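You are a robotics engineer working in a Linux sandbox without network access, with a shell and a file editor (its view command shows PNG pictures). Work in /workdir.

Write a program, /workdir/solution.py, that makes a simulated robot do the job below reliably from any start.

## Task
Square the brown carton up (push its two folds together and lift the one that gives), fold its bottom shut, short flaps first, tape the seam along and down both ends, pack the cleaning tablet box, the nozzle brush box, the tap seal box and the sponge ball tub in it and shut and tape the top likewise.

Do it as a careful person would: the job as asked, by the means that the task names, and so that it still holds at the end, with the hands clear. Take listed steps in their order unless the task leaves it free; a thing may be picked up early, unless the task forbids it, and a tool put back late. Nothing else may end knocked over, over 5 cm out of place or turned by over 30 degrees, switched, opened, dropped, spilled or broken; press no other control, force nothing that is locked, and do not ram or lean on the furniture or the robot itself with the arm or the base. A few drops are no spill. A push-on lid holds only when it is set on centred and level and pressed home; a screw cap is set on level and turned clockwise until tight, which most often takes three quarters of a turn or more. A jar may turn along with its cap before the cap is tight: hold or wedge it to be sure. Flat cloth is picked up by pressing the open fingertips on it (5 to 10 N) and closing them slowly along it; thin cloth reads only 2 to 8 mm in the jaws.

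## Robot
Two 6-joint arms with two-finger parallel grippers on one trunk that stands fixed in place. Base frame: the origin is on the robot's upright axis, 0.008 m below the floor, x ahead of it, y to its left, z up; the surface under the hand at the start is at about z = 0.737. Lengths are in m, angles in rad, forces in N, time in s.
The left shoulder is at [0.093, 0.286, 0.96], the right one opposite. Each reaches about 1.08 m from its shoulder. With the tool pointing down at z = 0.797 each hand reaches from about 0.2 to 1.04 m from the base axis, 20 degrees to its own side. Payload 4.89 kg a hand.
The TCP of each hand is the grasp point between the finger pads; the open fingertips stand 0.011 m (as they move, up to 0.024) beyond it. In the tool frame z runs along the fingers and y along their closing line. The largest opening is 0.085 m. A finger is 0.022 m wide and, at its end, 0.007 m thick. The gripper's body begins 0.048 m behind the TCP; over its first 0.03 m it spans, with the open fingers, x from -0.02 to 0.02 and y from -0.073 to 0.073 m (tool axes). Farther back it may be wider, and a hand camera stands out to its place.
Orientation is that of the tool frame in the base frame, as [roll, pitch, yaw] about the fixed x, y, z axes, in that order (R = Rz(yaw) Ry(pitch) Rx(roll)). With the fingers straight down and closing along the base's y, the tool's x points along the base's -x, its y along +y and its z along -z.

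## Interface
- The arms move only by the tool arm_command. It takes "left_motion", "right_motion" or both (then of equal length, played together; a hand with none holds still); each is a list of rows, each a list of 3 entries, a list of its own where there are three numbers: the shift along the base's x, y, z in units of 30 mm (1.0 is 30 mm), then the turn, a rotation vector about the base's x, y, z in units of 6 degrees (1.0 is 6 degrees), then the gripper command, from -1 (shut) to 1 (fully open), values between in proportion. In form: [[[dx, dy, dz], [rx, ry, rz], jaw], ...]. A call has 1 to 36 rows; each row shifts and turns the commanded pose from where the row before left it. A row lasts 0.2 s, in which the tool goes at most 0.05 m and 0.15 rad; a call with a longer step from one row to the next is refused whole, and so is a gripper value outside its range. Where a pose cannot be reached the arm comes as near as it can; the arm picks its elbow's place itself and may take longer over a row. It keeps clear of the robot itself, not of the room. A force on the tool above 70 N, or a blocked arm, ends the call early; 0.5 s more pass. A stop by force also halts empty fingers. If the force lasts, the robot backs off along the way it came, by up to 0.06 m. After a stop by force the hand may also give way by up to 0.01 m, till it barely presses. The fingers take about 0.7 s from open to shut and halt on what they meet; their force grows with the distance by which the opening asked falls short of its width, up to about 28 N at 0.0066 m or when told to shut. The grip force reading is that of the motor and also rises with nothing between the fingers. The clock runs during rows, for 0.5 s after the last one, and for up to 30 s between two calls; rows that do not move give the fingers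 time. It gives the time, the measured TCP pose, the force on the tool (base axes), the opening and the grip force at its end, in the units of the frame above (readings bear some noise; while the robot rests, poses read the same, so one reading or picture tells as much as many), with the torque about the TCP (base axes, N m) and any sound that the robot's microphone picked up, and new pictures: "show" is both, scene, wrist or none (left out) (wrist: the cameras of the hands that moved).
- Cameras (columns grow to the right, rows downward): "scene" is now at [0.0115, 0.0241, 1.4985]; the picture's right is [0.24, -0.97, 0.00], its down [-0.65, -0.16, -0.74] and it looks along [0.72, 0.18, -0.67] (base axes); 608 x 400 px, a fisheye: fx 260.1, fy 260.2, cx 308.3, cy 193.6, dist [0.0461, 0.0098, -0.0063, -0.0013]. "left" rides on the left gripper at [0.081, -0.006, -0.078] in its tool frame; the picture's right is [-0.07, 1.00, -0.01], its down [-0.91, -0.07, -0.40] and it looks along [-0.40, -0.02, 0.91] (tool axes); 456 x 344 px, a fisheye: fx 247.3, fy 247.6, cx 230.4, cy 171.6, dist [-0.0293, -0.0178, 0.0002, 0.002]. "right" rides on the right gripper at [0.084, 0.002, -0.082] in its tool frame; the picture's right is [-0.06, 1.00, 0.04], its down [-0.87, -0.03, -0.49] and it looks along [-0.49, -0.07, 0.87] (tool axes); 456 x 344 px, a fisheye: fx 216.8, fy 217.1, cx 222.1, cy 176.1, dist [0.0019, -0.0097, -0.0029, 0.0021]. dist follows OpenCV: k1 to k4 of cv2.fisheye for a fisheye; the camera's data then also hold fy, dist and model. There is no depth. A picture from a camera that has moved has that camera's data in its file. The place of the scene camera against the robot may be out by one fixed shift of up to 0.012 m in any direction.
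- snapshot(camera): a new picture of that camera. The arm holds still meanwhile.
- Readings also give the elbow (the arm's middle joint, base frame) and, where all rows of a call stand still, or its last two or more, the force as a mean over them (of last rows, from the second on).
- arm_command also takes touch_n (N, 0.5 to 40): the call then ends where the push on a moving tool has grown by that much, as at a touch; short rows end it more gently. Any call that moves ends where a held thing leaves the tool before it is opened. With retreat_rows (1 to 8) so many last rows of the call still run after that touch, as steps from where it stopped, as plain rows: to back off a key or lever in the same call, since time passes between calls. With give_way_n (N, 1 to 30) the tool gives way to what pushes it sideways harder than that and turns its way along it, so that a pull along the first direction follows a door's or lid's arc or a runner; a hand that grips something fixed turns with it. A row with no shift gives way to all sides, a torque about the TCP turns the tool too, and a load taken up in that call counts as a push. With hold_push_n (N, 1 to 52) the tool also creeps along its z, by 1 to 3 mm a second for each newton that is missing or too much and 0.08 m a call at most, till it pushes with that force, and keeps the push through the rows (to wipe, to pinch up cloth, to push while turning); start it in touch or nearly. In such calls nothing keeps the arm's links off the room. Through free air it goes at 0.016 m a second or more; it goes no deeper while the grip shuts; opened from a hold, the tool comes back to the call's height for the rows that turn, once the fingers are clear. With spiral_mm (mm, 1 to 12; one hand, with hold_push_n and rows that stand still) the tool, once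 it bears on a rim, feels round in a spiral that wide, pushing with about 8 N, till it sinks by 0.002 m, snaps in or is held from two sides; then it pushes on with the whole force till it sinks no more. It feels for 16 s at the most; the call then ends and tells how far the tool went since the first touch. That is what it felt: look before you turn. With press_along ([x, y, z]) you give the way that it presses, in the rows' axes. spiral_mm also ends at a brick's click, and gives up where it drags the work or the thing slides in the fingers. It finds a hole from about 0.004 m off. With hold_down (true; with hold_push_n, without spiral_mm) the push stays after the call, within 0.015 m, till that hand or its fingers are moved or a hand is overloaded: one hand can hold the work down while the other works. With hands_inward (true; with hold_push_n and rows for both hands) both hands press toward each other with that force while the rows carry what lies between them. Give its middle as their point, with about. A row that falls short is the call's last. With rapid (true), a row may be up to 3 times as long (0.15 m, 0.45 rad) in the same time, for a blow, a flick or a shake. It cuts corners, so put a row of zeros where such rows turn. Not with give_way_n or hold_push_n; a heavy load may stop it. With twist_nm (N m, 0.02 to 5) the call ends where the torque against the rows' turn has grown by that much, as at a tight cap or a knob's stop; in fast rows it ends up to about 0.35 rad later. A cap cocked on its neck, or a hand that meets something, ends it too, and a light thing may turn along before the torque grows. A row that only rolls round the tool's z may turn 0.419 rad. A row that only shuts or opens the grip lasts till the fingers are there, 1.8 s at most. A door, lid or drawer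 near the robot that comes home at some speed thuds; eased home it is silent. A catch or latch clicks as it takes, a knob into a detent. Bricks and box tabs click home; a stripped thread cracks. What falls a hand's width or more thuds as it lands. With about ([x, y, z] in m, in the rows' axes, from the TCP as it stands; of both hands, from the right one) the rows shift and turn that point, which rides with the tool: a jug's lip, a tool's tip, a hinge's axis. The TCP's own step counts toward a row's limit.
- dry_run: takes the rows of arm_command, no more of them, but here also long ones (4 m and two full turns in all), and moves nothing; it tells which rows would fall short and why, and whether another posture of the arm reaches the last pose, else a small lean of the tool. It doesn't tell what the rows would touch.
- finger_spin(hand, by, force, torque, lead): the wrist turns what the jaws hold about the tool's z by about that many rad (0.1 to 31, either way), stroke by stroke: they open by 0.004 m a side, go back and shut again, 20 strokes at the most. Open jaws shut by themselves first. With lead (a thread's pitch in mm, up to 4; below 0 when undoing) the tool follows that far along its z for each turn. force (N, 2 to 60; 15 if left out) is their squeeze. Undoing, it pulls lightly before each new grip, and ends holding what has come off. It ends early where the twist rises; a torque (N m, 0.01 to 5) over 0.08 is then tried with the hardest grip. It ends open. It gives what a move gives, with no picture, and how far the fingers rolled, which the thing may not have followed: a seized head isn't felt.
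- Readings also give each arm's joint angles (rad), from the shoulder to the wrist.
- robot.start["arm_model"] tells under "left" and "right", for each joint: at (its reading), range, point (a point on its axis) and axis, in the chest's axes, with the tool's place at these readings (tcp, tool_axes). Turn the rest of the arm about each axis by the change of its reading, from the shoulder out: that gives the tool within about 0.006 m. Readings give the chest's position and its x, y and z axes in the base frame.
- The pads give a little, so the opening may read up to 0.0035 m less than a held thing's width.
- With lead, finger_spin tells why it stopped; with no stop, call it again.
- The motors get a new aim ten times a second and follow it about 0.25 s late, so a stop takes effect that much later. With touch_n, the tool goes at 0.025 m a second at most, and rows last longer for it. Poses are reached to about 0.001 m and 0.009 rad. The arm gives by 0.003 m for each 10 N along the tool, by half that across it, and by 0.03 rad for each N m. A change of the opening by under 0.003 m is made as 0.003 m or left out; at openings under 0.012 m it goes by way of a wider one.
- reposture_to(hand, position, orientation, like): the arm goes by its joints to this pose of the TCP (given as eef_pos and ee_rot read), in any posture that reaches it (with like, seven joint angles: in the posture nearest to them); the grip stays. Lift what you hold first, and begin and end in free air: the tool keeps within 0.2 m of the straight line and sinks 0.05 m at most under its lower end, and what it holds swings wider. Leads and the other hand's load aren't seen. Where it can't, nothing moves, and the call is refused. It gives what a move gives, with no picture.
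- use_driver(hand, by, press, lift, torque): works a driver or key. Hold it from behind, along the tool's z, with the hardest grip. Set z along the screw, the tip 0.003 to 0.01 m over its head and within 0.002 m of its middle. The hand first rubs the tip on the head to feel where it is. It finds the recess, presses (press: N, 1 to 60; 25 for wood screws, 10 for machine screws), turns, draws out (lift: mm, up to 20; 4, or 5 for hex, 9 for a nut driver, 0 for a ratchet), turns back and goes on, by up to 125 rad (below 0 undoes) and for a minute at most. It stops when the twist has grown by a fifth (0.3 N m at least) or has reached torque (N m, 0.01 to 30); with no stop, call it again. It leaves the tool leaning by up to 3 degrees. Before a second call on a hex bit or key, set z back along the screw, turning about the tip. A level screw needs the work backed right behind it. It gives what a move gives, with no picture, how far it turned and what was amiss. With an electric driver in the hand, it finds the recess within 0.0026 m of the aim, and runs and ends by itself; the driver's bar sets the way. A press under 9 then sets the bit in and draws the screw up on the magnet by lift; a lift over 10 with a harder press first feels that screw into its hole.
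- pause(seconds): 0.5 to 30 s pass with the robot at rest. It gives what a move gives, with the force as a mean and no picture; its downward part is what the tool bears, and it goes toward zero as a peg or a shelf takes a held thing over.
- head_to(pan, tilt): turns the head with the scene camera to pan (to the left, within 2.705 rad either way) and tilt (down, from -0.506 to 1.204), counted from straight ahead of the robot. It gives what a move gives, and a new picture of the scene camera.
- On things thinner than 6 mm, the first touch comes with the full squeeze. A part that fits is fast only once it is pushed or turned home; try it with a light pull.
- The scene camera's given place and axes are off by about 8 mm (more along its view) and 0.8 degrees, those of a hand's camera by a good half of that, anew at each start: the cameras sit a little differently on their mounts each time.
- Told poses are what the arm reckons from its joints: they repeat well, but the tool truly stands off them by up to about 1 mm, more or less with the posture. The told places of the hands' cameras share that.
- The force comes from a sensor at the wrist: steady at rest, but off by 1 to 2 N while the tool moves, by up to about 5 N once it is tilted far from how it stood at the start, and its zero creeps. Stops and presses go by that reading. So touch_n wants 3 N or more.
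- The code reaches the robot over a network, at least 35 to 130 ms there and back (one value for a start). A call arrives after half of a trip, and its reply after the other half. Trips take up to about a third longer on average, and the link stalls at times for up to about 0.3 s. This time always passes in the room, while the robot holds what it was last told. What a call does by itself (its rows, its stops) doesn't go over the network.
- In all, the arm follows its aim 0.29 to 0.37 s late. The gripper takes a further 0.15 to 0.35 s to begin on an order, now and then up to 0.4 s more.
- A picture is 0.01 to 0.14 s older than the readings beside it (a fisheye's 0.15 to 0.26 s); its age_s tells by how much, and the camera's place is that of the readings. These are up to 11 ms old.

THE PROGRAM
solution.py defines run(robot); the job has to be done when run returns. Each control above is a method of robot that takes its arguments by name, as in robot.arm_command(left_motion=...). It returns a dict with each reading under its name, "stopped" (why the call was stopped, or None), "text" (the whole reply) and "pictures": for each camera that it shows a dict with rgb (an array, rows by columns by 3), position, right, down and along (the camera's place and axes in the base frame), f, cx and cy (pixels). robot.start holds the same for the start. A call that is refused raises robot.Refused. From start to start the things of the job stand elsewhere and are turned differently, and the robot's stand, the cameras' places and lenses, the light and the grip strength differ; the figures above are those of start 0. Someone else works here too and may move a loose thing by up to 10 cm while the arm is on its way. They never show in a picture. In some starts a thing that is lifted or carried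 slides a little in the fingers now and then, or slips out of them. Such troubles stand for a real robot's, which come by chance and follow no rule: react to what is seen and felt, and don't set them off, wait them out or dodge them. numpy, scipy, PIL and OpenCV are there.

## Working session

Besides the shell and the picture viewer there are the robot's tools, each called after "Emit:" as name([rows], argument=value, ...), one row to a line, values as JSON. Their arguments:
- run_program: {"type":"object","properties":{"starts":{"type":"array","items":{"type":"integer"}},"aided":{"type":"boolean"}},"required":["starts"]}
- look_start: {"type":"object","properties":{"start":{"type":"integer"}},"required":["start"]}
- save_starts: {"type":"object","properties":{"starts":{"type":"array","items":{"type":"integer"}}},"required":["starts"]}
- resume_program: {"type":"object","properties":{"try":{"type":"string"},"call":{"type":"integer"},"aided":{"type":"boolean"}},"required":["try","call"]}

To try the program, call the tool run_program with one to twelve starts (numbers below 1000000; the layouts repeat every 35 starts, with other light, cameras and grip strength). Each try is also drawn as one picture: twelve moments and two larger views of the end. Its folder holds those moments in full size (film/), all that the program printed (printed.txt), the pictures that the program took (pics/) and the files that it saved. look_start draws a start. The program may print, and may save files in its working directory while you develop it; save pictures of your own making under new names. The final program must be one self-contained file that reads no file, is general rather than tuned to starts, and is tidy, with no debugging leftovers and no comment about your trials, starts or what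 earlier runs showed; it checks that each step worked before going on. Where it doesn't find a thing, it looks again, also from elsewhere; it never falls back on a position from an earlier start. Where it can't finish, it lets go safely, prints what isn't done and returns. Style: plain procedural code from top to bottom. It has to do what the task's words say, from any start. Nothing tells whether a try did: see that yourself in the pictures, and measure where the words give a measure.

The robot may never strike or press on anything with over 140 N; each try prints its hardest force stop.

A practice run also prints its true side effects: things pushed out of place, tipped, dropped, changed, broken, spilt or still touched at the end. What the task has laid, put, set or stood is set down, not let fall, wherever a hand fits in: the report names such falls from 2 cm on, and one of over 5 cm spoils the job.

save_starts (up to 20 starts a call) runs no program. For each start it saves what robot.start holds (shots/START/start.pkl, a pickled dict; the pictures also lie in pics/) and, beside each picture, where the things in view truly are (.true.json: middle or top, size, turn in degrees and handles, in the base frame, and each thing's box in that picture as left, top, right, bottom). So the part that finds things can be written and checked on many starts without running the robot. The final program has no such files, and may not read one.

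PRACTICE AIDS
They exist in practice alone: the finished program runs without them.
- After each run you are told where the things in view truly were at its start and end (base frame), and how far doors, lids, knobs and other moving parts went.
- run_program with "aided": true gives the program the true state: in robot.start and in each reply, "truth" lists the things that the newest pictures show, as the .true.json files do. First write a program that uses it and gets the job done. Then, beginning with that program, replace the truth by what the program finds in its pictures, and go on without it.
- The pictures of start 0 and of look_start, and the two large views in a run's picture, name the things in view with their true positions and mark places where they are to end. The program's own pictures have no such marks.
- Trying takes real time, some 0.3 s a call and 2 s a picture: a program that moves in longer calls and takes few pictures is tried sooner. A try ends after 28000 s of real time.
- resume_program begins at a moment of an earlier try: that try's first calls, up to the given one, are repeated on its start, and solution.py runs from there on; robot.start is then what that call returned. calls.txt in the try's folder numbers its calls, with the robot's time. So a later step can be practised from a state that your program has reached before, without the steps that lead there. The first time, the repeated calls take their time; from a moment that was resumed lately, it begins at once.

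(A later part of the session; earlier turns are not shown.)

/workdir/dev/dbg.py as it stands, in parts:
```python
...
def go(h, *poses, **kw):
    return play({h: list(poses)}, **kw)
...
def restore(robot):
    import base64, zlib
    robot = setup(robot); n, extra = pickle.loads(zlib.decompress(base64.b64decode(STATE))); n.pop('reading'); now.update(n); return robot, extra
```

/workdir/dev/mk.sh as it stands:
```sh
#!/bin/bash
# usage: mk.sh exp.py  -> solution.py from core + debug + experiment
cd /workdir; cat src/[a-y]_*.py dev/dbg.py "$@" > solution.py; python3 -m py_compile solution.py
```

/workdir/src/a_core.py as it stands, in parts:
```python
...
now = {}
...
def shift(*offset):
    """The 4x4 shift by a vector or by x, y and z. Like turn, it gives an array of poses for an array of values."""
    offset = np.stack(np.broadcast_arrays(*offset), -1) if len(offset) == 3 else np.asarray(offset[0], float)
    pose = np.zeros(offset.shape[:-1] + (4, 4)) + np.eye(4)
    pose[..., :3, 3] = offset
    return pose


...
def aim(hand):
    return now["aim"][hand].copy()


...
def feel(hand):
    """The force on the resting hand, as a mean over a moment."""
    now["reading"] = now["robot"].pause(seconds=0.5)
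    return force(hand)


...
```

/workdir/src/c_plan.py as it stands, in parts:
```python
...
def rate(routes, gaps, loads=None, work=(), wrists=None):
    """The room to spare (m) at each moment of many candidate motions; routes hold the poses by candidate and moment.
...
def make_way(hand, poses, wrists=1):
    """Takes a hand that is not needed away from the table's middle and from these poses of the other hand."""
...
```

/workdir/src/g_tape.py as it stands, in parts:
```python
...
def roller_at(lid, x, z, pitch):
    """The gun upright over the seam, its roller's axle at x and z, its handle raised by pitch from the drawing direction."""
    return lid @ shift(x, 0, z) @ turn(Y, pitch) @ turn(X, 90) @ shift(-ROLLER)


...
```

View /workdir/dev/v.png

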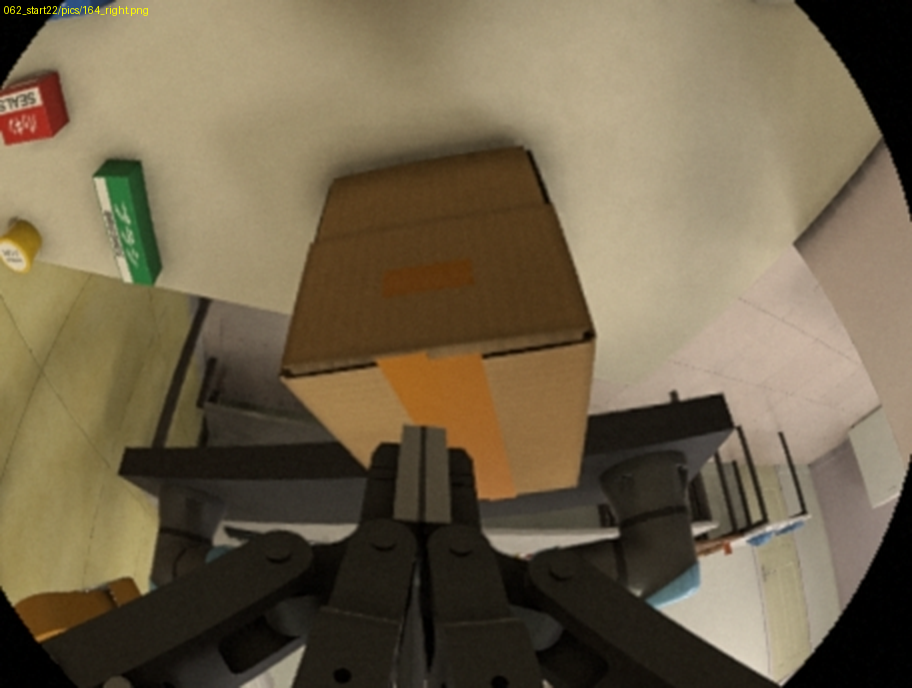

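```bash
cd /workdir && cat > dev/e9.py <<'E'
def run(robot):
    robot, x = restore(robot); F, grip = x['F'], x['grip']
    go('left', roller_at(F, -.15, -.04, 55) @ grip, roller_at(F, -.15, .05, 70) @ grip)
    go('right', shift(0, 0, .05) @ aim('right')); make_way('right', [roller_at(F, 0, .03, p) @ grip for p in (30, 90, 150)])
    go('left', roller_at(F, .03, .04, 60) @ grip)
    for p in (30, 45, 60, 75, 90, 100, 110, 120, 127, 134, 141, 148):
        xx = np.interp(p, [30, 150], [.04, -.04])
        if rate({'left': (roller_at(F, xx, .02, p) @ grip)[None, None]}, now['gap']).min() < .005: print(p, 'no'); continue
        go('left', roller_at(F, xx, .028, p) @ grip); f0 = feel('left'); out = []
        for z in (.019, .016, .013, .010, .007):
            go('left', roller_at(F, xx, z, p) @ grip, speed=.03); f = (feel('left') - f0)[2]; out.append('%d:%.1f' % (z * 1000, f))
            if f > 6: break
        print(p, *out); go('left', roller_at(F, xx, .028, p) @ grip)
E
dev/mk.sh dev/x.py dev/state.py dev/e9.py
```

```text
(no output)
```

Emit:
resume_program(try="061_start22", call=121)

```text
start 22: the program ran to its end; ended at 481 s after 140 calls; force stops 0; side effects: parcel gun is still touched; picture: runs/063_start22/film.png
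truly, at the start (base frame, m): brown carton middle [0.558, -0.098, 0.73], turned -117.0 degrees; cleaning tablet box middle [0.842, 0.036, 0.745], turned 64.0 degrees; brown carton inside top [0.518, -0.078, 0.807], turned -117.0 degrees; nozzle brush box middle [0.618, 0.096, 0.742], turned 154.0 degrees; tap seal box middle [0.765, 0.122, 0.742], turned 70.0 degrees; sponge ball tub middle [0.654, 0.258, 0.745], turned -111.0 degrees; brown carton back top flap middle [0.569, -0.272, 0.739], turned to 0.0 degrees (shut 90.0, open 0.0); brown carton front top flap middle [0.637, -0.138, 0.73], turned to 0.0 degrees (shut 90.0, open 0.0); brown carton left top flap middle [0.65, -0.105, 0.737], turned to 0.0 degrees (shut 90.0, open 0.0); brown carton back wall middle [0.49, -0.232, 0.739], turned to 178.0 degrees (shut 90.0, open 0.0); brown carton left wall middle [0.574, -0.067, 0.737], turned to 2.0 degrees (shut 90.0, open 0.0); brown carton back bottom flap middle [0.411, -0.192, 0.739], turned to 0.0 degrees (shut 90.0, open 0.0); brown carton front bottom flap middle [0.479, -0.058, 0.73], turned to 0.0 degrees (shut 90.0, open 0.0); brown carton left bottom flap middle [0.498, -0.028, 0.737], turned to 0.0 degrees (shut 90.0, open 0.0); carton leaflet middle [0.908, -0.309, 0.861], turned -123.0 degrees; red tape gun middle [0.48, -0.425, 0.757], turned -30.0 degrees
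truly, at the end (base frame, m): brown carton middle [0.485, -0.101, 0.855], turned -177.0 degrees; cleaning tablet box middle [0.842, 0.036, 0.745], turned 64.0 degrees; brown carton inside top [0.489, -0.177, 0.899], turned -177.0 degrees; nozzle brush box middle [0.618, 0.096, 0.742], turned 154.0 degrees; tap seal box middle [0.765, 0.122, 0.742], turned 70.0 degrees; sponge ball tub middle [0.654, 0.258, 0.745], turned -111.0 degrees; red tape gun middle [0.376, -0.182, 0.985], turned 2.0 degrees; brown carton right bottom flap middle [0.412, -0.182, 0.901], turned to 90.4 degrees (shut 90.0, open 0.0); brown carton right wall middle [0.374, -0.183, 0.855], turned to 87.5 degrees (shut 90.0, open 0.0); brown carton back bottom flap middle [0.484, -0.216, 0.905], turned to 90.3 degrees (shut 90.0, open 0.0); brown carton front bottom flap middle [0.487, -0.139, 0.905], turned to 90.3 degrees (shut 90.0, open 0.0); brown carton back wall middle [0.486, -0.254, 0.855], turned to 92.5 degrees (shut 90.0, open 0.0); brown carton left bottom flap middle [0.559, -0.173, 0.901], turned to 90.1 degrees (shut 90.0, open 0.0); brown carton right top flap middle [0.374, -0.182, 0.77], turned to 0.0 degrees (shut 90.0, open 0.0); brown carton back top flap middle [0.486, -0.254, 0.766], turned to 0.9 degrees (shut 90.0, open 0.0); brown carton front top flap middle [0.485, -0.101, 0.766], turned to 0.4 degrees (shut 90.0, open 0.0)
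truly, parts that move: brown carton back top flap turns from 90 (shut) to 0 (open) degrees: 0 at the start, 0 to 1.4 on the way, 0.9 at the end; brown carton front top flap turns from 90 (shut) to 0 (open) degrees: 0 at the start, 0 to 0.6 on the way, 0.4 at the end; brown carton left top flap turns from 90 (shut) to 0 (open) degrees: 0 at the start, 0 to 0 on the way, -0 at the end; brown carton back wall turns from 90 (shut) to 0 (open) degrees: 178 at the start, 92.5 to 178 on the way, 92.5 at the end; brown carton left wall turns from 90 (shut) to 0 (open) degrees: 2 at the start, 2 to 87.5 on the way, 87.5 at the end; brown carton back bottom flap turns from 90 (shut) to 0 (open) degrees: 0 at the start, 0 to 90.3 on the way, 90.3 at the end; brown carton front bottom flap turns from 90 (shut) to 0 (open) degrees: 0 at the start, 0 to 90.3 on the way, 90.3 at the end; brown carton left bottom flap turns from 90 (shut) to 0 (open) degrees: 0 at the start, 0 to 90.2 on the way, 90.1 at the end
  [15] ['heard: rip']
30 19:0.2 16:-0.2 13:0.7 10:1.8 7:5.7
  [28] ['heard: rip']
45 19:-0.2 16:-0.4 13:-0.3 10:3.1 7:6.9
  [41] ['heard: rip']
60 19:-0.7 16:0.1 13:0.7 10:3.3 7:7.4
  [54] ['heard: rip']
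75 19:0.4 16:-0.2 13:0.1 10:3.2 7:10.2
90 19:0.3 16:-0.1 13:0.3 10:3.9 7:10.2
  [80] ['heard: rip']
100 19:0.4 16:0.3 13:0.4 10:3.2 7:8.4
110 19:0.6 16:-0.1 13:0.4 10:2.1 7:6.6
120 19:0.5 16:0.6 13:0.3 10:4.2 7:8.1
  [119] ['heard: rip']
127 19:-0.4 16:0.0 13:0.2 10:4.4 7:7.1
134 19:-0.1 16:5.9 13:12.5
141 19:17.1
148 19:12.5
```

```bash
cd /workdir && wc -l src/*.py dev/x.py dev/dbg.py
```

```text
  276 src/a_core.py
  105 src/b_vision.py
  255 src/c_plan.py
   18 src/c_view.py
   56 src/d_carry.py
   22 src/e_turn.py
   53 src/f_fold.py
  135 src/g_tape.py
   55 dev/x.py
  124 dev/dbg.py
 1099 total
```

```bash
cd /workdir && cat src/a_core.py
```

```text
import math
from contextlib import contextmanager

import cv2
import numpy as np
from scipy.optimize import least_squares, minimize
from scipy.spatial.transform import Rotation

HANDS = ("left", "right")
SIDE = {"left": -1, "right": 1}
X, Y, Z = np.eye(3)
OPEN = 0.085

# What the program knows as it goes: the robot, its last readings and aims, and the things found.
now = {}


# ---------------------------------------------------------------- geometry

def vec(*values):
    return np.array(values, float)


def unit(v):
    return np.asarray(v, float) / np.linalg.norm(v, axis=-1, keepdims=True)


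def shift(*offset):
    """The 4x4 shift by a vector or by x, y and z. Like turn, it gives an array of poses for an array of values."""
    offset = np.stack(np.broadcast_arrays(*offset), -1) if len(offset) == 3 else np.asarray(offset[0], float)
    pose = np.zeros(offset.shape[:-1] + (4, 4)) + np.eye(4)
    pose[..., :3, 3] = offset
    return pose


def turn(axis, degrees):
    """The 4x4 turn about an axis."""
    x, y, z = unit(axis)
    cross = np.array([[0, -z, y, 0], [z, 0, -x, 0], [-y, x, 0, 0], [0, 0, 0, 0]])
    angle = np.radians(degrees)[..., None, None]
    return np.eye(4) + np.sin(angle) * cross + (1 - np.cos(angle)) * (cross @ cross)


def sin(degrees):
    return np.sin(np.radians(degrees))


def cos(degrees):
    return np.cos(np.radians(degrees))


def frame(point, z_axis, x_hint):
    """The pose at a point with this z axis and with its x axis as near to the hint as may be."""
    z = unit(z_axis)
    x = unit(x_hint - z * np.dot(x_hint, z))
    pose = shift(point)
    pose[:3, :3] = np.column_stack([x, np.cross(z, x), z])
    return pose


def inverse(pose):
    return np.linalg.inv(pose)


def apply(pose, points):
    """Points given in a frame, or in each of an array of frames, as seen from outside it."""
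    points = np.asarray(points, float)
    return points @ np.swapaxes(pose[..., :3, :3], -1, -2) + (pose[..., None, :3, 3] if points.ndim > 1 else pose[..., :3, 3])


def heading(direction):
    return math.degrees(math.atan2(direction[1], direction[0]))


def wrap(degrees, period=360):
    return (degrees + period / 2) % period - period / 2


def step_between(a, b):
    """The shift and the rotation vector, in base axes, from one pose to another."""
    return b[:3, 3] - a[:3, 3], Rotation.from_matrix(b[:3, :3] @ a[:3, :3].T).as_rotvec()


def stepped(pose, offset, rotation):
    moved = shift(pose[:3, 3] + offset)
    moved[:3, :3] = Rotation.from_rotvec(rotation).as_matrix() @ pose[:3, :3]
    return moved


def blend(a, b, share):
    offset, rotation = step_between(a, b)
    return stepped(a, offset * share, rotation * share)


# ---------------------------------------------------------------- arm model
# The right arm is the mirror image of the left one, so both are worked out as a left arm.

ARM_FOOT = vec(0.06, 0.42, 0.9602)
UPPER_ARM, FOREARM, WRIST_ASIDE, WRIST_AHEAD, WRIST_TO_TCP = 0.425, 0.392, 0.134, 0.1, 0.242
JOINT_LOW = vec(-2.967, -1.658, 0.035, -1.152, -2.65, -3.054)
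JOINT_HIGH = vec(2.967, 1.955, 2.72, 4.765, 2.65, 3.054)


def mirror_of(hand):
    return vec(1, 1 if hand == "left" else -1, 1)


def solve_joints(hand, poses, wrist=1):
    """Joint angles (elbow up) for an array of tool poses, and how much reach is left at each."""
    m = mirror_of(hand)
    axes = poses[:, :3, :3] * m[:, None] * m
    centre = poses[:, :3, 3] * m - WRIST_TO_TCP * axes[:, :, 2] - ARM_FOOT
    radius = np.hypot(centre[:, 0], centre[:, 1])
    aside = np.arcsin(np.minimum(WRIST_ASIDE / radius, 1))
    swing = np.arctan2(centre[:, 1], centre[:, 0]) + aside
    c, s = np.cos(swing)[:, None], np.sin(swing)[:, None]
    axes = axes * vec(-1, 1, -1)
    ahead, left, up = c * axes[:, 0] + s * axes[:, 1], c * axes[:, 1] - s * axes[:, 0], axes[:, 2]
    pitch = np.arctan2(wrist * ahead[:, 2], wrist * up[:, 2])
    out = radius * np.cos(aside) - WRIST_AHEAD * np.cos(pitch)
    high = centre[:, 2] + WRIST_AHEAD * np.sin(pitch)
    span = np.hypot(out, high)
    elbow = np.arccos(np.clip((span ** 2 - UPPER_ARM ** 2 - FOREARM ** 2) / (2 * UPPER_ARM * FOREARM), -1, 1))
    lift = np.arctan2(out, high) - np.arctan2(FOREARM * np.sin(elbow), UPPER_ARM + FOREARM * np.cos(elbow))
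    joints = np.column_stack([-swing, lift, elbow, (lift + elbow - pitch + 1.33) % (2 * np.pi) - 1.33,
                              wrist * np.arccos(np.clip(left[:, 2], -1, 1)),
                              np.arctan2(wrist * left[:, 0], wrist * left[:, 1])])
    return joints, np.minimum(UPPER_ARM + FOREARM - span, radius - WRIST_ASIDE - 0.02)


def arm_skeleton(joints):
    """Directions and joint places of a left arm, for an array of joint angles."""
    q = joints[:, :, None]
    ahead = np.cos(q[:, 0]) * X - np.sin(q[:, 0]) * Y
    inward = np.cross(ahead, Z)
    elbow = ARM_FOOT + UPPER_ARM * (np.sin(q[:, 1]) * ahead + np.cos(q[:, 1]) * Z)
    slope = q[:, 1] + q[:, 2]
    wrist = elbow + FOREARM * (np.sin(slope) * ahead + np.cos(slope) * Z)
    link = np.cos(slope - q[:, 3]) * ahead - np.sin(slope - q[:, 3]) * Z
    tool = np.cos(q[:, 4]) * inward + np.sin(q[:, 4]) * np.cross(link, inward)
    knuckle = wrist + WRIST_ASIDE * inward
    return inward, link, tool, elbow, wrist, knuckle, knuckle + WRIST_AHEAD * link


def tool_poses(hand, joints):
    _, link, tool, _, _, _, centre = arm_skeleton(joints)
    roll = joints[:, 5:]
    x = np.sin(roll) * np.cross(tool, link) - np.cos(roll) * link
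    m = mirror_of(hand)
    poses = np.tile(np.eye(4), (len(joints), 1, 1))
    poses[:, :3] = np.stack([x * m, np.cross(tool * m, x * m), tool * m, (centre + WRIST_TO_TCP * tool) * m], -1)
    return poses


def arm_balls(hand, joints):
    """Balls that cover the links, for an array of joint angles: their middles and their radii."""
    inward, link, tool, elbow, wrist, knuckle, centre = arm_skeleton(joints)
    rods = [(ARM_FOOT + 0.14 * inward, elbow + 0.14 * inward, 0.06, 8),
            (elbow - 0.005 * inward, elbow + 0.09 * inward, 0.06, 3),
            (elbow + 0.007 * inward, wrist + 0.007 * inward, 0.043, 11),
            (wrist - 0.028 * inward, knuckle, 0.045, 5),
            (knuckle - 0.02 * link, centre, 0.043, 4),
            (centre - 0.025 * tool, centre + 0.13 * tool, 0.043, 5)]
    middles = [a + (b - a) * share for a, b, _, count in rods for share in np.linspace(0, 1, count)]
    radii = [radius for _, _, radius, count in rods for _ in range(count)]
    return np.stack(middles, 1) * mirror_of(hand), np.array(radii)


def box_distance(points, pose, low, high):
    """Signed distance from points to a box that spans low..high in the given frame."""
    x, y, z = np.moveaxis(np.abs(apply(inverse(pose @ shift((high + low) / 2)), points)) - (high - low) / 2, -1, 0)
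    outside = np.sqrt(np.maximum(x, 0) ** 2 + np.maximum(y, 0) ** 2 + np.maximum(z, 0) ** 2)
    return outside + np.minimum(np.maximum(np.maximum(x, y), z), 0)


# ---------------------------------------------------------------- moving

def begin(robot):
    now.clear()
    now.update(robot=robot, reading=robot.start, aim={}, gap={}, load=dict.fromkeys(HANDS), things={})
    for hand in HANDS:
        now["aim"][hand] = measured(hand)
        now["gap"][hand] = min(opening(hand), OPEN)


def measured(hand):
    pose = shift(now["reading"][hand + "_eef_pos"])
    pose[:3, :3] = Rotation.from_euler("xyz", now["reading"][hand + "_ee_rot"]).as_matrix()
    return pose


def aim(hand):
    return now["aim"][hand].copy()


def force(hand):
    return vec(*now["reading"][hand + "_wrist_force"])


def opening(hand):
    return now["reading"][hand + "_gripper_width"]


def joints_of(hand):
    return np.delete(vec(*now["reading"][hand + "_joint angles"]), 2)


def fill_in(starts, routes, stride, swing):
    """Splits the routes of one or both hands into equally many small steps."""
    steps = {hand: [] for hand in routes}
    last = dict(starts)
    for index in range(max(len(route) for route in routes.values())):
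        goals = {hand: route[min(index, len(route) - 1)] for hand, route in routes.items()}
        legs = {hand: step_between(last[hand], goals[hand]) for hand in routes}
        length = max(max(np.linalg.norm(offset) / stride, np.linalg.norm(rotation) / swing)
                     for offset, rotation in legs.values())
        count = max(1, math.ceil(length - 1e-6))
        for hand, (offset, rotation) in legs.items():
            steps[hand] += [stepped(last[hand], offset * k / count, rotation * k / count) for k in range(1, count + 1)]
        last.update(goals)
    return steps


def play(routes, speed=0.2, spin=0.65, **options):
    """Moves the hands through their poses (speed in m/s, spin in rad/s). Returns why it stopped, or None."""
    steps = fill_in(now["aim"], routes, speed * 0.2, spin * 0.2)
    first = 0
    while first < len(next(iter(steps.values()))):
        motions = {}
        for hand, poses in steps.items():
            rows = motions[hand + "_motion"] = []
            for pose in poses[first:first + 36]:
                offset, rotation = step_between(now["aim"][hand], pose)
                rows.append([(offset / 0.03).tolist(), (np.degrees(rotation) / 6).tolist(),
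                             float(2 * now["gap"][hand] / OPEN - 1)])
                now["aim"][hand] = pose
        now["reading"] = now["robot"].arm_command(**motions, **options)
        why = now["reading"]["stopped"] or ("out of reach" if "out of reach" in now["reading"]["text"] else None)
        if why:
            for hand in steps if "as much as was asked" in why else HANDS:
                now["aim"][hand] = measured(hand)
            if "left the tool" not in why or any(now["load"][hand] for hand in steps):
                return why
            hand = next(iter(steps))
            first += np.abs(np.array(steps[hand][first:first + 36]) - aim(hand)).sum((1, 2)).argmin()
            return play({hand: poses[first:] for hand, poses in steps.items()}, speed, spin, **options)
        first += 36
    return None


def set_gaps(**gaps):
    """Opens or shuts the jaws to these widths and waits for them."""
    now["gap"].update(gaps)
    play({hand: [aim(hand)] * 3 for hand in gaps})


def feel(hand):
    """The force on the resting hand, as a mean over a moment."""
    now["reading"] = now["robot"].pause(seconds=0.5)
    return force(hand)


def press(hand, direction, newtons, give, free, reach):
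    """Edges the hand along a direction till it pushes with that force. Returns how far it went.

    Give is how far hand and work yield for each newton, and free is the force that the hand felt before it touched."""
    gone = 0.0
    for _ in range(8):
        missing = newtons - (free - feel(hand)) @ direction
        if abs(missing) < 0.25 * newtons:
            return gone
        gone += missing * give
        if abs(gone) > reach:
            break
        play({hand: [shift(missing * give * direction) @ aim(hand)]}, speed=0.03)
    raise RuntimeError(f"the {hand} hand does not feel the carton where it should be")
```

```bash
cd /workdir && cat src/c_plan.py src/c_view.py src/d_carry.py
```

```text
# ---------------------------------------------------------------- keeping clear

ARM_BALLS, HAND_BALLS = 36, 13
ROOM_WANTED, ROOM_NEEDED = 0.04, 0.01
EITHER = (-1, 1, 1)


def hand_balls(gap):
    """Balls that cover the gripper and its camera, in the tool frame: rows of x, y, z and radius."""
    tip, half = fingertip(gap), gap / 2
    side = [(half + 0.002, tip - 0.009, 0.009), (half + 0.004, tip - 0.026, 0.011), (half + 0.014, tip - 0.05, 0.018),
            (0.05 + 0.1 * gap, -0.065 - 0.2 * gap, 0.016), (0.034 + 0.3 * gap, -0.048 - 0.15 * gap, 0.016)]
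    return np.array([(0, sign * y, z, r) for y, z, r in side for sign in (1, -1)]
                    + [(0, 0, -0.088, 0.04), (0.086, 0, -0.09, 0.024), (0.055, 0, -0.105, 0.015)])


def fingertip(gap):
    """How far the fingertips stand beyond the TCP at this opening."""
    return math.sqrt(0.05715 ** 2 - (gap / 2 - 0.0054) ** 2) - 0.0327


def body_balls(hand, poses, joints, gap, load=None):
    """The balls of arm, hand and load; a load is its pose in the tool frame and its own balls."""
    parts = [(poses, hand_balls(gap))] + ([(poses @ load[0], load[1])] if load else [])
    middles, radii = zip(arm_balls(hand, joints), *[(apply(pose, balls[:, :3]), balls[:, 3]) for pose, balls in parts])
    return np.concatenate(middles, 1), np.concatenate(radii)


def furniture():
    """The fixed things as boxes: frame, low corner, high corner."""
    table = now["table"]
    return [(table, vec(0, 0, -0.05), vec(TABLE_DEPTH, TABLE_WIDTH, 0)),
            (table, PARTITION_LOW, PARTITION_HIGH),
            (table, vec(-2, TABLE_WIDTH + 0.02, -1), vec(2, 2, 2)),
            (np.eye(4), vec(-0.1, -0.55, 0.7), vec(0.165, 0.55, 0.795)),
            (np.eye(4), vec(-0.2, -0.08, 0.7), vec(-0.045, 0.08, 1.58)),
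            (np.eye(4), vec(-0.15, -0.09, 1.465), vec(0.04, 0.09, 1.6))]


@contextmanager
def leaving_out(*names):
    """For a while these things, which the hands are to touch, are no obstacles."""
    taken = {name: now["things"].pop(name) for name in names if name in now["things"]}
    try:
        yield
    finally:
        now["things"].update(taken)


def other(hand):
    return HANDS[hand == "left"]


def standing_balls(hand):
    middles, radii = body_balls(hand, measured(hand)[None], joints_of(hand)[None], now["gap"][hand], now["load"][hand])
    return middles[0], radii


def loose_things():
    return [(pose, low, high) for pose, boxes in now["things"].values() for low, high in boxes]


def ball_distance(first, second):
    """For each posture, the distance of each ball of one set to the nearest of another."""
    (a, a_radii), (b, b_radii) = first, second
    squares = (a ** 2).sum(-1)[..., None] + (b ** 2).sum(-1)[..., None, :] - 2 * a @ np.swapaxes(b, -1, -2)
    return (np.sqrt(np.abs(squares)) - b_radii).min(-1) - a_radii


def room_around(hand, balls, boxes):
    """For each posture, the distance of each ball to the boxes and to its own arm."""
    middles, radii = balls
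    foot = np.broadcast_to((ARM_FOOT - np.outer([0, 0.1], Z)) * mirror_of(hand), (len(middles), 2, 3))
    trunk = np.concatenate([foot, middles[:, :20]], 1), np.concatenate([[0.07, 0.07], radii[:20]]) + 0.012
    room = np.min([box_distance(middles, *box) for box in boxes], 0) - radii
    room[:, 35:] = np.minimum(room[:, 35:], ball_distance((middles[:, 35:], radii[35:]), trunk))
    return room


def clearance(hand, joints, boxes, neighbour):
    balls = body_balls(hand, tool_poses(hand, joints), joints, now["gap"][hand], now["load"][hand])
    return np.minimum(room_around(hand, balls, boxes), ball_distance(balls, neighbour))


def rate(routes, gaps, loads=None, work=(), wrists=None):
    """The room to spare (m) at each moment of many candidate motions; routes hold the poses by candidate and moment.

    A hand may come closer to the things on the table than its arm, and its fingertips may touch table and work."""
    spare, balls = {}, {}
    shape = np.broadcast_shapes(*[route.shape[:-2] for route in routes.values()])

    def listed(pose, *rest):
        return np.broadcast_to(pose, shape + (4, 4)).reshape(-1, 4, 4), *rest

    work = [listed(*box) for box in work]
    loads = {hand: listed(*load) for hand, load in (loads or {}).items()}
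    for hand, route in routes.items():
        poses, = listed(route)
        wrist = np.broadcast_to((wrists or {}).get(hand, 1), shape)
        joints, reach = solve_joints(hand, poses, wrist.ravel())
        middles, radii = balls[hand] = body_balls(hand, poses, joints, gaps[hand], loads.get(hand))
        slim = np.where(np.arange(len(radii)) < ARM_BALLS, radii - 0.01, radii - 0.025)
        blunt = (radii > 0.012) & (np.arange(len(radii)) < ARM_BALLS + HAND_BALLS)
        spare[hand, "room"] = room_around(hand, balls[hand], furniture()[1:]).min(1)
        spare[hand, "shoulder"] = ball_distance(balls[hand], (ARM_FOOT[None] * mirror_of(other(hand)), 0.17)).min(1)
        spare[hand, "things"] = np.min([(box_distance(middles, *box) - slim).min(1) for box in loose_things()], 0)
        spare[hand, "work"] = np.min([(box_distance(middles[:, blunt], *box) - slim[blunt]).min(1) + 0.01
                                      for box in [furniture()[0], *work]], 0)
        spare[hand, "reach"] = reach + 0.02
        spare[hand, "joints"] = 0.015 + 0.2 * np.minimum(joints - JOINT_LOW, JOINT_HIGH - joints).min(1)
        spare[hand, "wrist"] = 0.2 * np.abs(np.sin(joints[:, 4])) - 0.025
        leaps = np.abs(np.diff(joints.reshape(shape + (6,)), axis=1, prepend=joints[::shape[1], None])).max(-1)
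        spare[hand, "leaps"] = 0.2 * (2 - leaps.ravel())
    if len(balls) == 2:
        spare["both", "arms"] = ball_distance(*balls.values()).min(1) + 0.005
    now["spare"] = now.get("spare", [])[-5:] + [spare]
    return np.min(list(spare.values()), 0).reshape(shape)


def choose(what, rating, **ranges):
    """Searches for the settings that leave most room. Each is (least, best liked, most), or EITHER for a sign.

    The rating takes each setting as a column of candidates."""
    low, liked, high = np.array(list(ranges.values()), float).T
    signs = np.array([span is EITHER for span in ranges.values()])
    chance = np.random.default_rng(0)

    def judge(tries):
        tries = np.where(signs, np.where(tries < 0, -1, 1), np.clip(tries, low, high))
        spare = rating(**{name: tries[:, [k]] for k, name in enumerate(ranges)})
        short = np.maximum(ROOM_WANTED - spare, 0)
        return tries, short.max(1) + short.mean(1) + 0.003 * (((tries - liked) / (high - low)) ** 2).sum(1), spare.min(1)

    tries, costs, spare = judge(np.vstack([liked, chance.uniform(low, high, (70 * len(low), len(low)))]))
    for _ in range(5 + len(low)):
        best = costs.argsort()[:20]
        tries, costs, spare = tries[best], costs[best], spare[best]
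        parent, a, b = chance.integers(0, [[10], [20], [20]], (3, 80))
        new = judge(tries[parent] + 0.55 * (tries[a] - tries[b]) + chance.normal(0, 0.03, (80, len(low))) * (high - low))
        tries, costs, spare = (np.concatenate(pair) for pair in zip((tries, costs, spare), new))
    if spare[costs.argmin()] < ROOM_NEEDED:
        raise RuntimeError(f"there is no room to {what}")
    return dict(zip(ranges, tries[costs.argmin()]))


def joint_line(a, b):
    count = math.ceil(np.abs((b - a) * vec(1, 1, 0.7, 0.45, 0.45, 0.3)).max() / 0.035)
    return np.linspace(a, b, count + 2)


def find_way(hand, start, goal, boxes, margin):
    """A chain of postures from start to goal that keeps the margin (two random trees, then short cuts), or None."""
    neighbour = standing_balls(other(hand))
    ends = np.array([start, goal])
    room = clearance(hand, ends, boxes, neighbour) - 0.003
    spare = np.where(np.arange(room.shape[1]) < ARM_BALLS, room[:, :ARM_BALLS].min(1)[:, None], room.min(1)[:, None])
    if spare[1, 0] < 0:
        return None

    def free(a, b):
        line = joint_line(a, b)
        needed = (spare + 0.06 * np.abs(line[:, None] - ends).max(-1, keepdims=True)).min(1)
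        return (clearance(hand, line, boxes, neighbour) > np.minimum(needed, margin)).all()

    if free(start, goal):
        return [start, goal]
    chance = np.random.default_rng(0)
    low, high = JOINT_LOW + 0.1, JOINT_HIGH - 0.1
    low[2] = 0.4
    if start[4] > 0 and goal[4] > 0:
        low[4] = 0.25
    if start[4] < 0 and goal[4] < 0:
        high[4] = -0.25
    trees = [[[start]], [[goal]]]
    for attempt in range(1200):
        spread = 0.6 + attempt / 600
        target = chance.uniform(np.maximum(ends.min(0) - spread, low), np.minimum(ends.max(0) + spread, high))
        grown, waiting = trees[attempt % 2], trees[1 - attempt % 2]
        branch = min(grown, key=lambda chain: np.linalg.norm(chain[-1] - target))
        target = branch[-1] + (target - branch[-1]) * min(1, chance.uniform(0.3, 1) / np.linalg.norm(target - branch[-1]))
        if not free(branch[-1], target):
            continue
        grown.append(branch + [target])
        partner = min(waiting, key=lambda chain: np.linalg.norm(chain[-1] - target))
        if free(target, partner[-1]):
            chain = (grown[-1] + partner[::-1])[::1 - 2 * (attempt % 2)]
            for _ in range(25):
                chain = [p for a, b in zip(chain, chain[1:]) for p in (a, (a + b) / 2)] + [goal] if len(chain) < 6 else chain
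                first, last = sorted(chance.choice(len(chain), 2, replace=False))
                if free(chain[first], chain[last]):
                    chain = chain[:first + 1] + chain[last:]
            return chain
    return None


def travel(hand, pose, wrist=1, speed=0.24, spin=0.7):
    """Takes the hand to a pose through free air, round everything that is known."""
    start = joints_of(hand)
    goal, reach = solve_joints(hand, pose[None], wrist)
    if reach[0] < 0 or (goal < JOINT_LOW).any() or (goal > JOINT_HIGH).any():
        raise RuntimeError(f"the {hand} hand cannot reach where it has to go")
    boxes = furniture() + loose_things()
    chain = find_way(hand, start, goal[0], boxes, 0.035) or find_way(hand, start, goal[0], boxes, 0.018)
    if chain is None:
        raise RuntimeError(f"the {hand} hand has no free way to where it has to go")
    postures = np.vstack([joint_line(a, b)[1:] for a, b in zip(chain, chain[1:])])
    straight = np.abs(postures[:, 4]) < 0.2
    for part in np.split(postures, np.flatnonzero(np.diff(straight)) + 1):
        poses = tool_poses(hand, part)
        why = play({hand: poses}, speed, spin) if abs(part[0, 4]) >= 0.2 else go_by_joints(hand, poses[-1], part[-1])
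        if why:
            raise RuntimeError(f"the {hand} hand was held up: {why}")


def go_by_joints(hand, pose, joints):
    """Passes a straight wrist, where a pose does not tell the posture."""
    now["reading"] = now["robot"].reposture_to(
        hand=hand, position=pose[:3, 3].tolist(), orientation=Rotation.from_matrix(pose[:3, :3]).as_euler("xyz").tolist(),
        like=np.insert(joints, 2, 0).tolist())
    now["aim"][hand] = measured(hand) if now["reading"]["stopped"] else pose
    return now["reading"]["stopped"]


def make_way(hand, poses, wrists=1):
    """Takes a hand that is not needed away from the table's middle and from these poses of the other hand."""
    def pose(azimuth, radius, height):
        return (shift(ARM_FOOT * mirror_of(hand)) @ turn(Z, SIDE[hand] * azimuth) @ shift(radius, 0, height)
                @ frame((0, 0, 0), -Z, SIDE[hand] * Y))

    def rating(parked):
        bench = (now["table"], vec(-0.1, 0.2, 0), vec(0.4, 0.65, 0.5))
        balls = body_balls(hand, parked[:, 0], solve_joints(hand, parked[:, 0])[0], now["gap"][hand])
        apart = ball_distance(balls, (middles.reshape(-1, 3), np.tile(radii, len(poses)))).min(1, keepdims=True)
        return np.hstack([0.005 + 0.35 * apart, rate({hand: parked}, now["gap"], work=[bench])])

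    poses = np.array(poses)
    middles, radii = body_balls(other(hand), poses, solve_joints(other(hand), poses, np.array(wrists))[0], OPEN)
    if rating(aim(hand)[None, None]).min() < 0.03:
        travel(hand, pose(**choose("make way", lambda **settings: rating(pose(**settings)),
                                   azimuth=(-70, -10, 75), radius=(0.3, 0.36, 0.5), height=(0.05, 0.2, 0.42))))


def travel_both(goals):
    """Takes both hands to their poses, first the one whose goal the other arm is farther from."""
    def room(hand):
        joints, _ = solve_joints(hand, goals[hand][None])
        return ball_distance(body_balls(hand, goals[hand][None], joints, now["gap"][hand]), standing_balls(other(hand))).min()

    first = max(HANDS, key=room)
    if room(first) < 0.025:
        make_way(other(first), [goals[first]])
    travel(first, goals[first])
    travel(other(first), goals[other(first)])


def go_and_view(hand, target, distance, bearing, elevation):
    """Points a hand's camera at a place. Distance, bearing and elevation are ranges for where it looks from."""
    def pose(distance, bearing, elevation, roll):
        camera = shift(target) @ turn(Z, bearing) @ turn(Y, -90 - elevation) @ turn(Z, roll) @ shift(0, 0, -distance)
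        return camera @ turn(Y, 20) @ shift(-0.082, 0, 0.08)

    def rating(wrist, **settings):
        joints, _ = solve_joints(hand, pose(**settings)[:, 0], wrist[:, 0])
        return np.hstack([rate({hand: pose(**settings)}, now["gap"], wrists={hand: wrist}),
                          room_around(hand, body_balls(hand, pose(**settings)[:, 0], joints, OPEN), loose_things()).min(1)[:, None],
                          0.05 - 0.005 * np.linalg.norm(joints - joints_of(hand), axis=1, keepdims=True)])

    chosen = choose("look", rating, wrist=EITHER, distance=distance, bearing=bearing, elevation=elevation, roll=(0, 180, 360))
    wrist = chosen.pop("wrist")
    make_way(other(hand), [pose(**chosen)], wrist)
    travel(hand, pose(**chosen), wrist)


# ---------------------------------------------------------------- carrying

STAND_OFF = shift(0, 0, -0.06)
STRAIGHT_UP = np.array([0.05 * Z])


def balls_for(low, high, radius):
    """A grid of balls that fills a box."""
    steps = [np.linspace(a + radius * 0.7, b - radius * 0.7, math.ceil((b - a) / radius / 2.6) + (b - a < 2.6 * radius))
             for a, b in zip(low, high)]
    middles = np.stack(np.meshgrid(*steps), -1).reshape(-1, 3)
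    return np.column_stack([middles, np.full(len(middles), radius)])


def plan_move(name, grip_and_goal, gap, **ranges):
    """The hand, the grip, the goal and the two wrist postures that leave most room for moving a thing."""
    start = now["things"][name][0]

    def rate_hand(hand, wrists, grip, goal):
        routes = [place @ grip @ np.array([STAND_OFF, np.eye(4)]) for place in (start, goal)]
        first, last = (solve_joints(hand, route[:, 0], wrist[:, 0])[0] for route, wrist in zip(routes, wrists))
        return np.hstack([rate({hand: route}, {hand: gap}, wrists={hand: wrist}) for route, wrist in zip(routes, wrists)]
                         + [0.05 - 0.006 * np.linalg.norm(last - first, axis=1, keepdims=True)])

    def rating(side, first, last, **settings):
        return np.where(side < 0, *[rate_hand(hand, (first, last), *grip_and_goal(**settings)) for hand in HANDS])

    with leaving_out(name):
        chosen = choose(f"move the {name}", rating, side=EITHER, first=EITHER, last=EITHER, **ranges)
    hand, wrists = HANDS[int(chosen.pop("side") > 0)], (chosen.pop("first"), chosen.pop("last"))
    grip, goal = grip_and_goal(**chosen)
    make_way(other(hand), [start @ grip @ STAND_OFF, goal @ grip @ STAND_OFF], wrists)
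    return hand, grip, goal, wrists


def take(name, hand, grip, wrist, gap, balls, rise=STRAIGHT_UP):
    pose, boxes = now["things"][name]
    now["gap"][hand] = gap
    travel(hand, pose @ grip @ STAND_OFF, wrist)
    play({hand: [pose @ grip]}, speed=0.08)
    set_gaps(**{hand: 0})
    del now["things"][name]
    now["load"][hand] = inverse(grip), balls
    play({hand: shift(rise) @ pose @ grip}, speed=0.1)


def put(name, hand, goal, wrist, gap, boxes, rise=STRAIGHT_UP):
    pose = goal @ inverse(now["load"][hand][0])
    travel(hand, shift(rise[-1]) @ pose, wrist, speed=0.2, spin=0.6)
    play({hand: [*shift(rise[-2::-1]) @ pose, pose]}, speed=0.05)
    now["load"][hand] = None
    set_gaps(**{hand: gap})
    play({hand: [pose @ STAND_OFF]}, speed=0.08)
    now["things"][name] = goal, boxes
```

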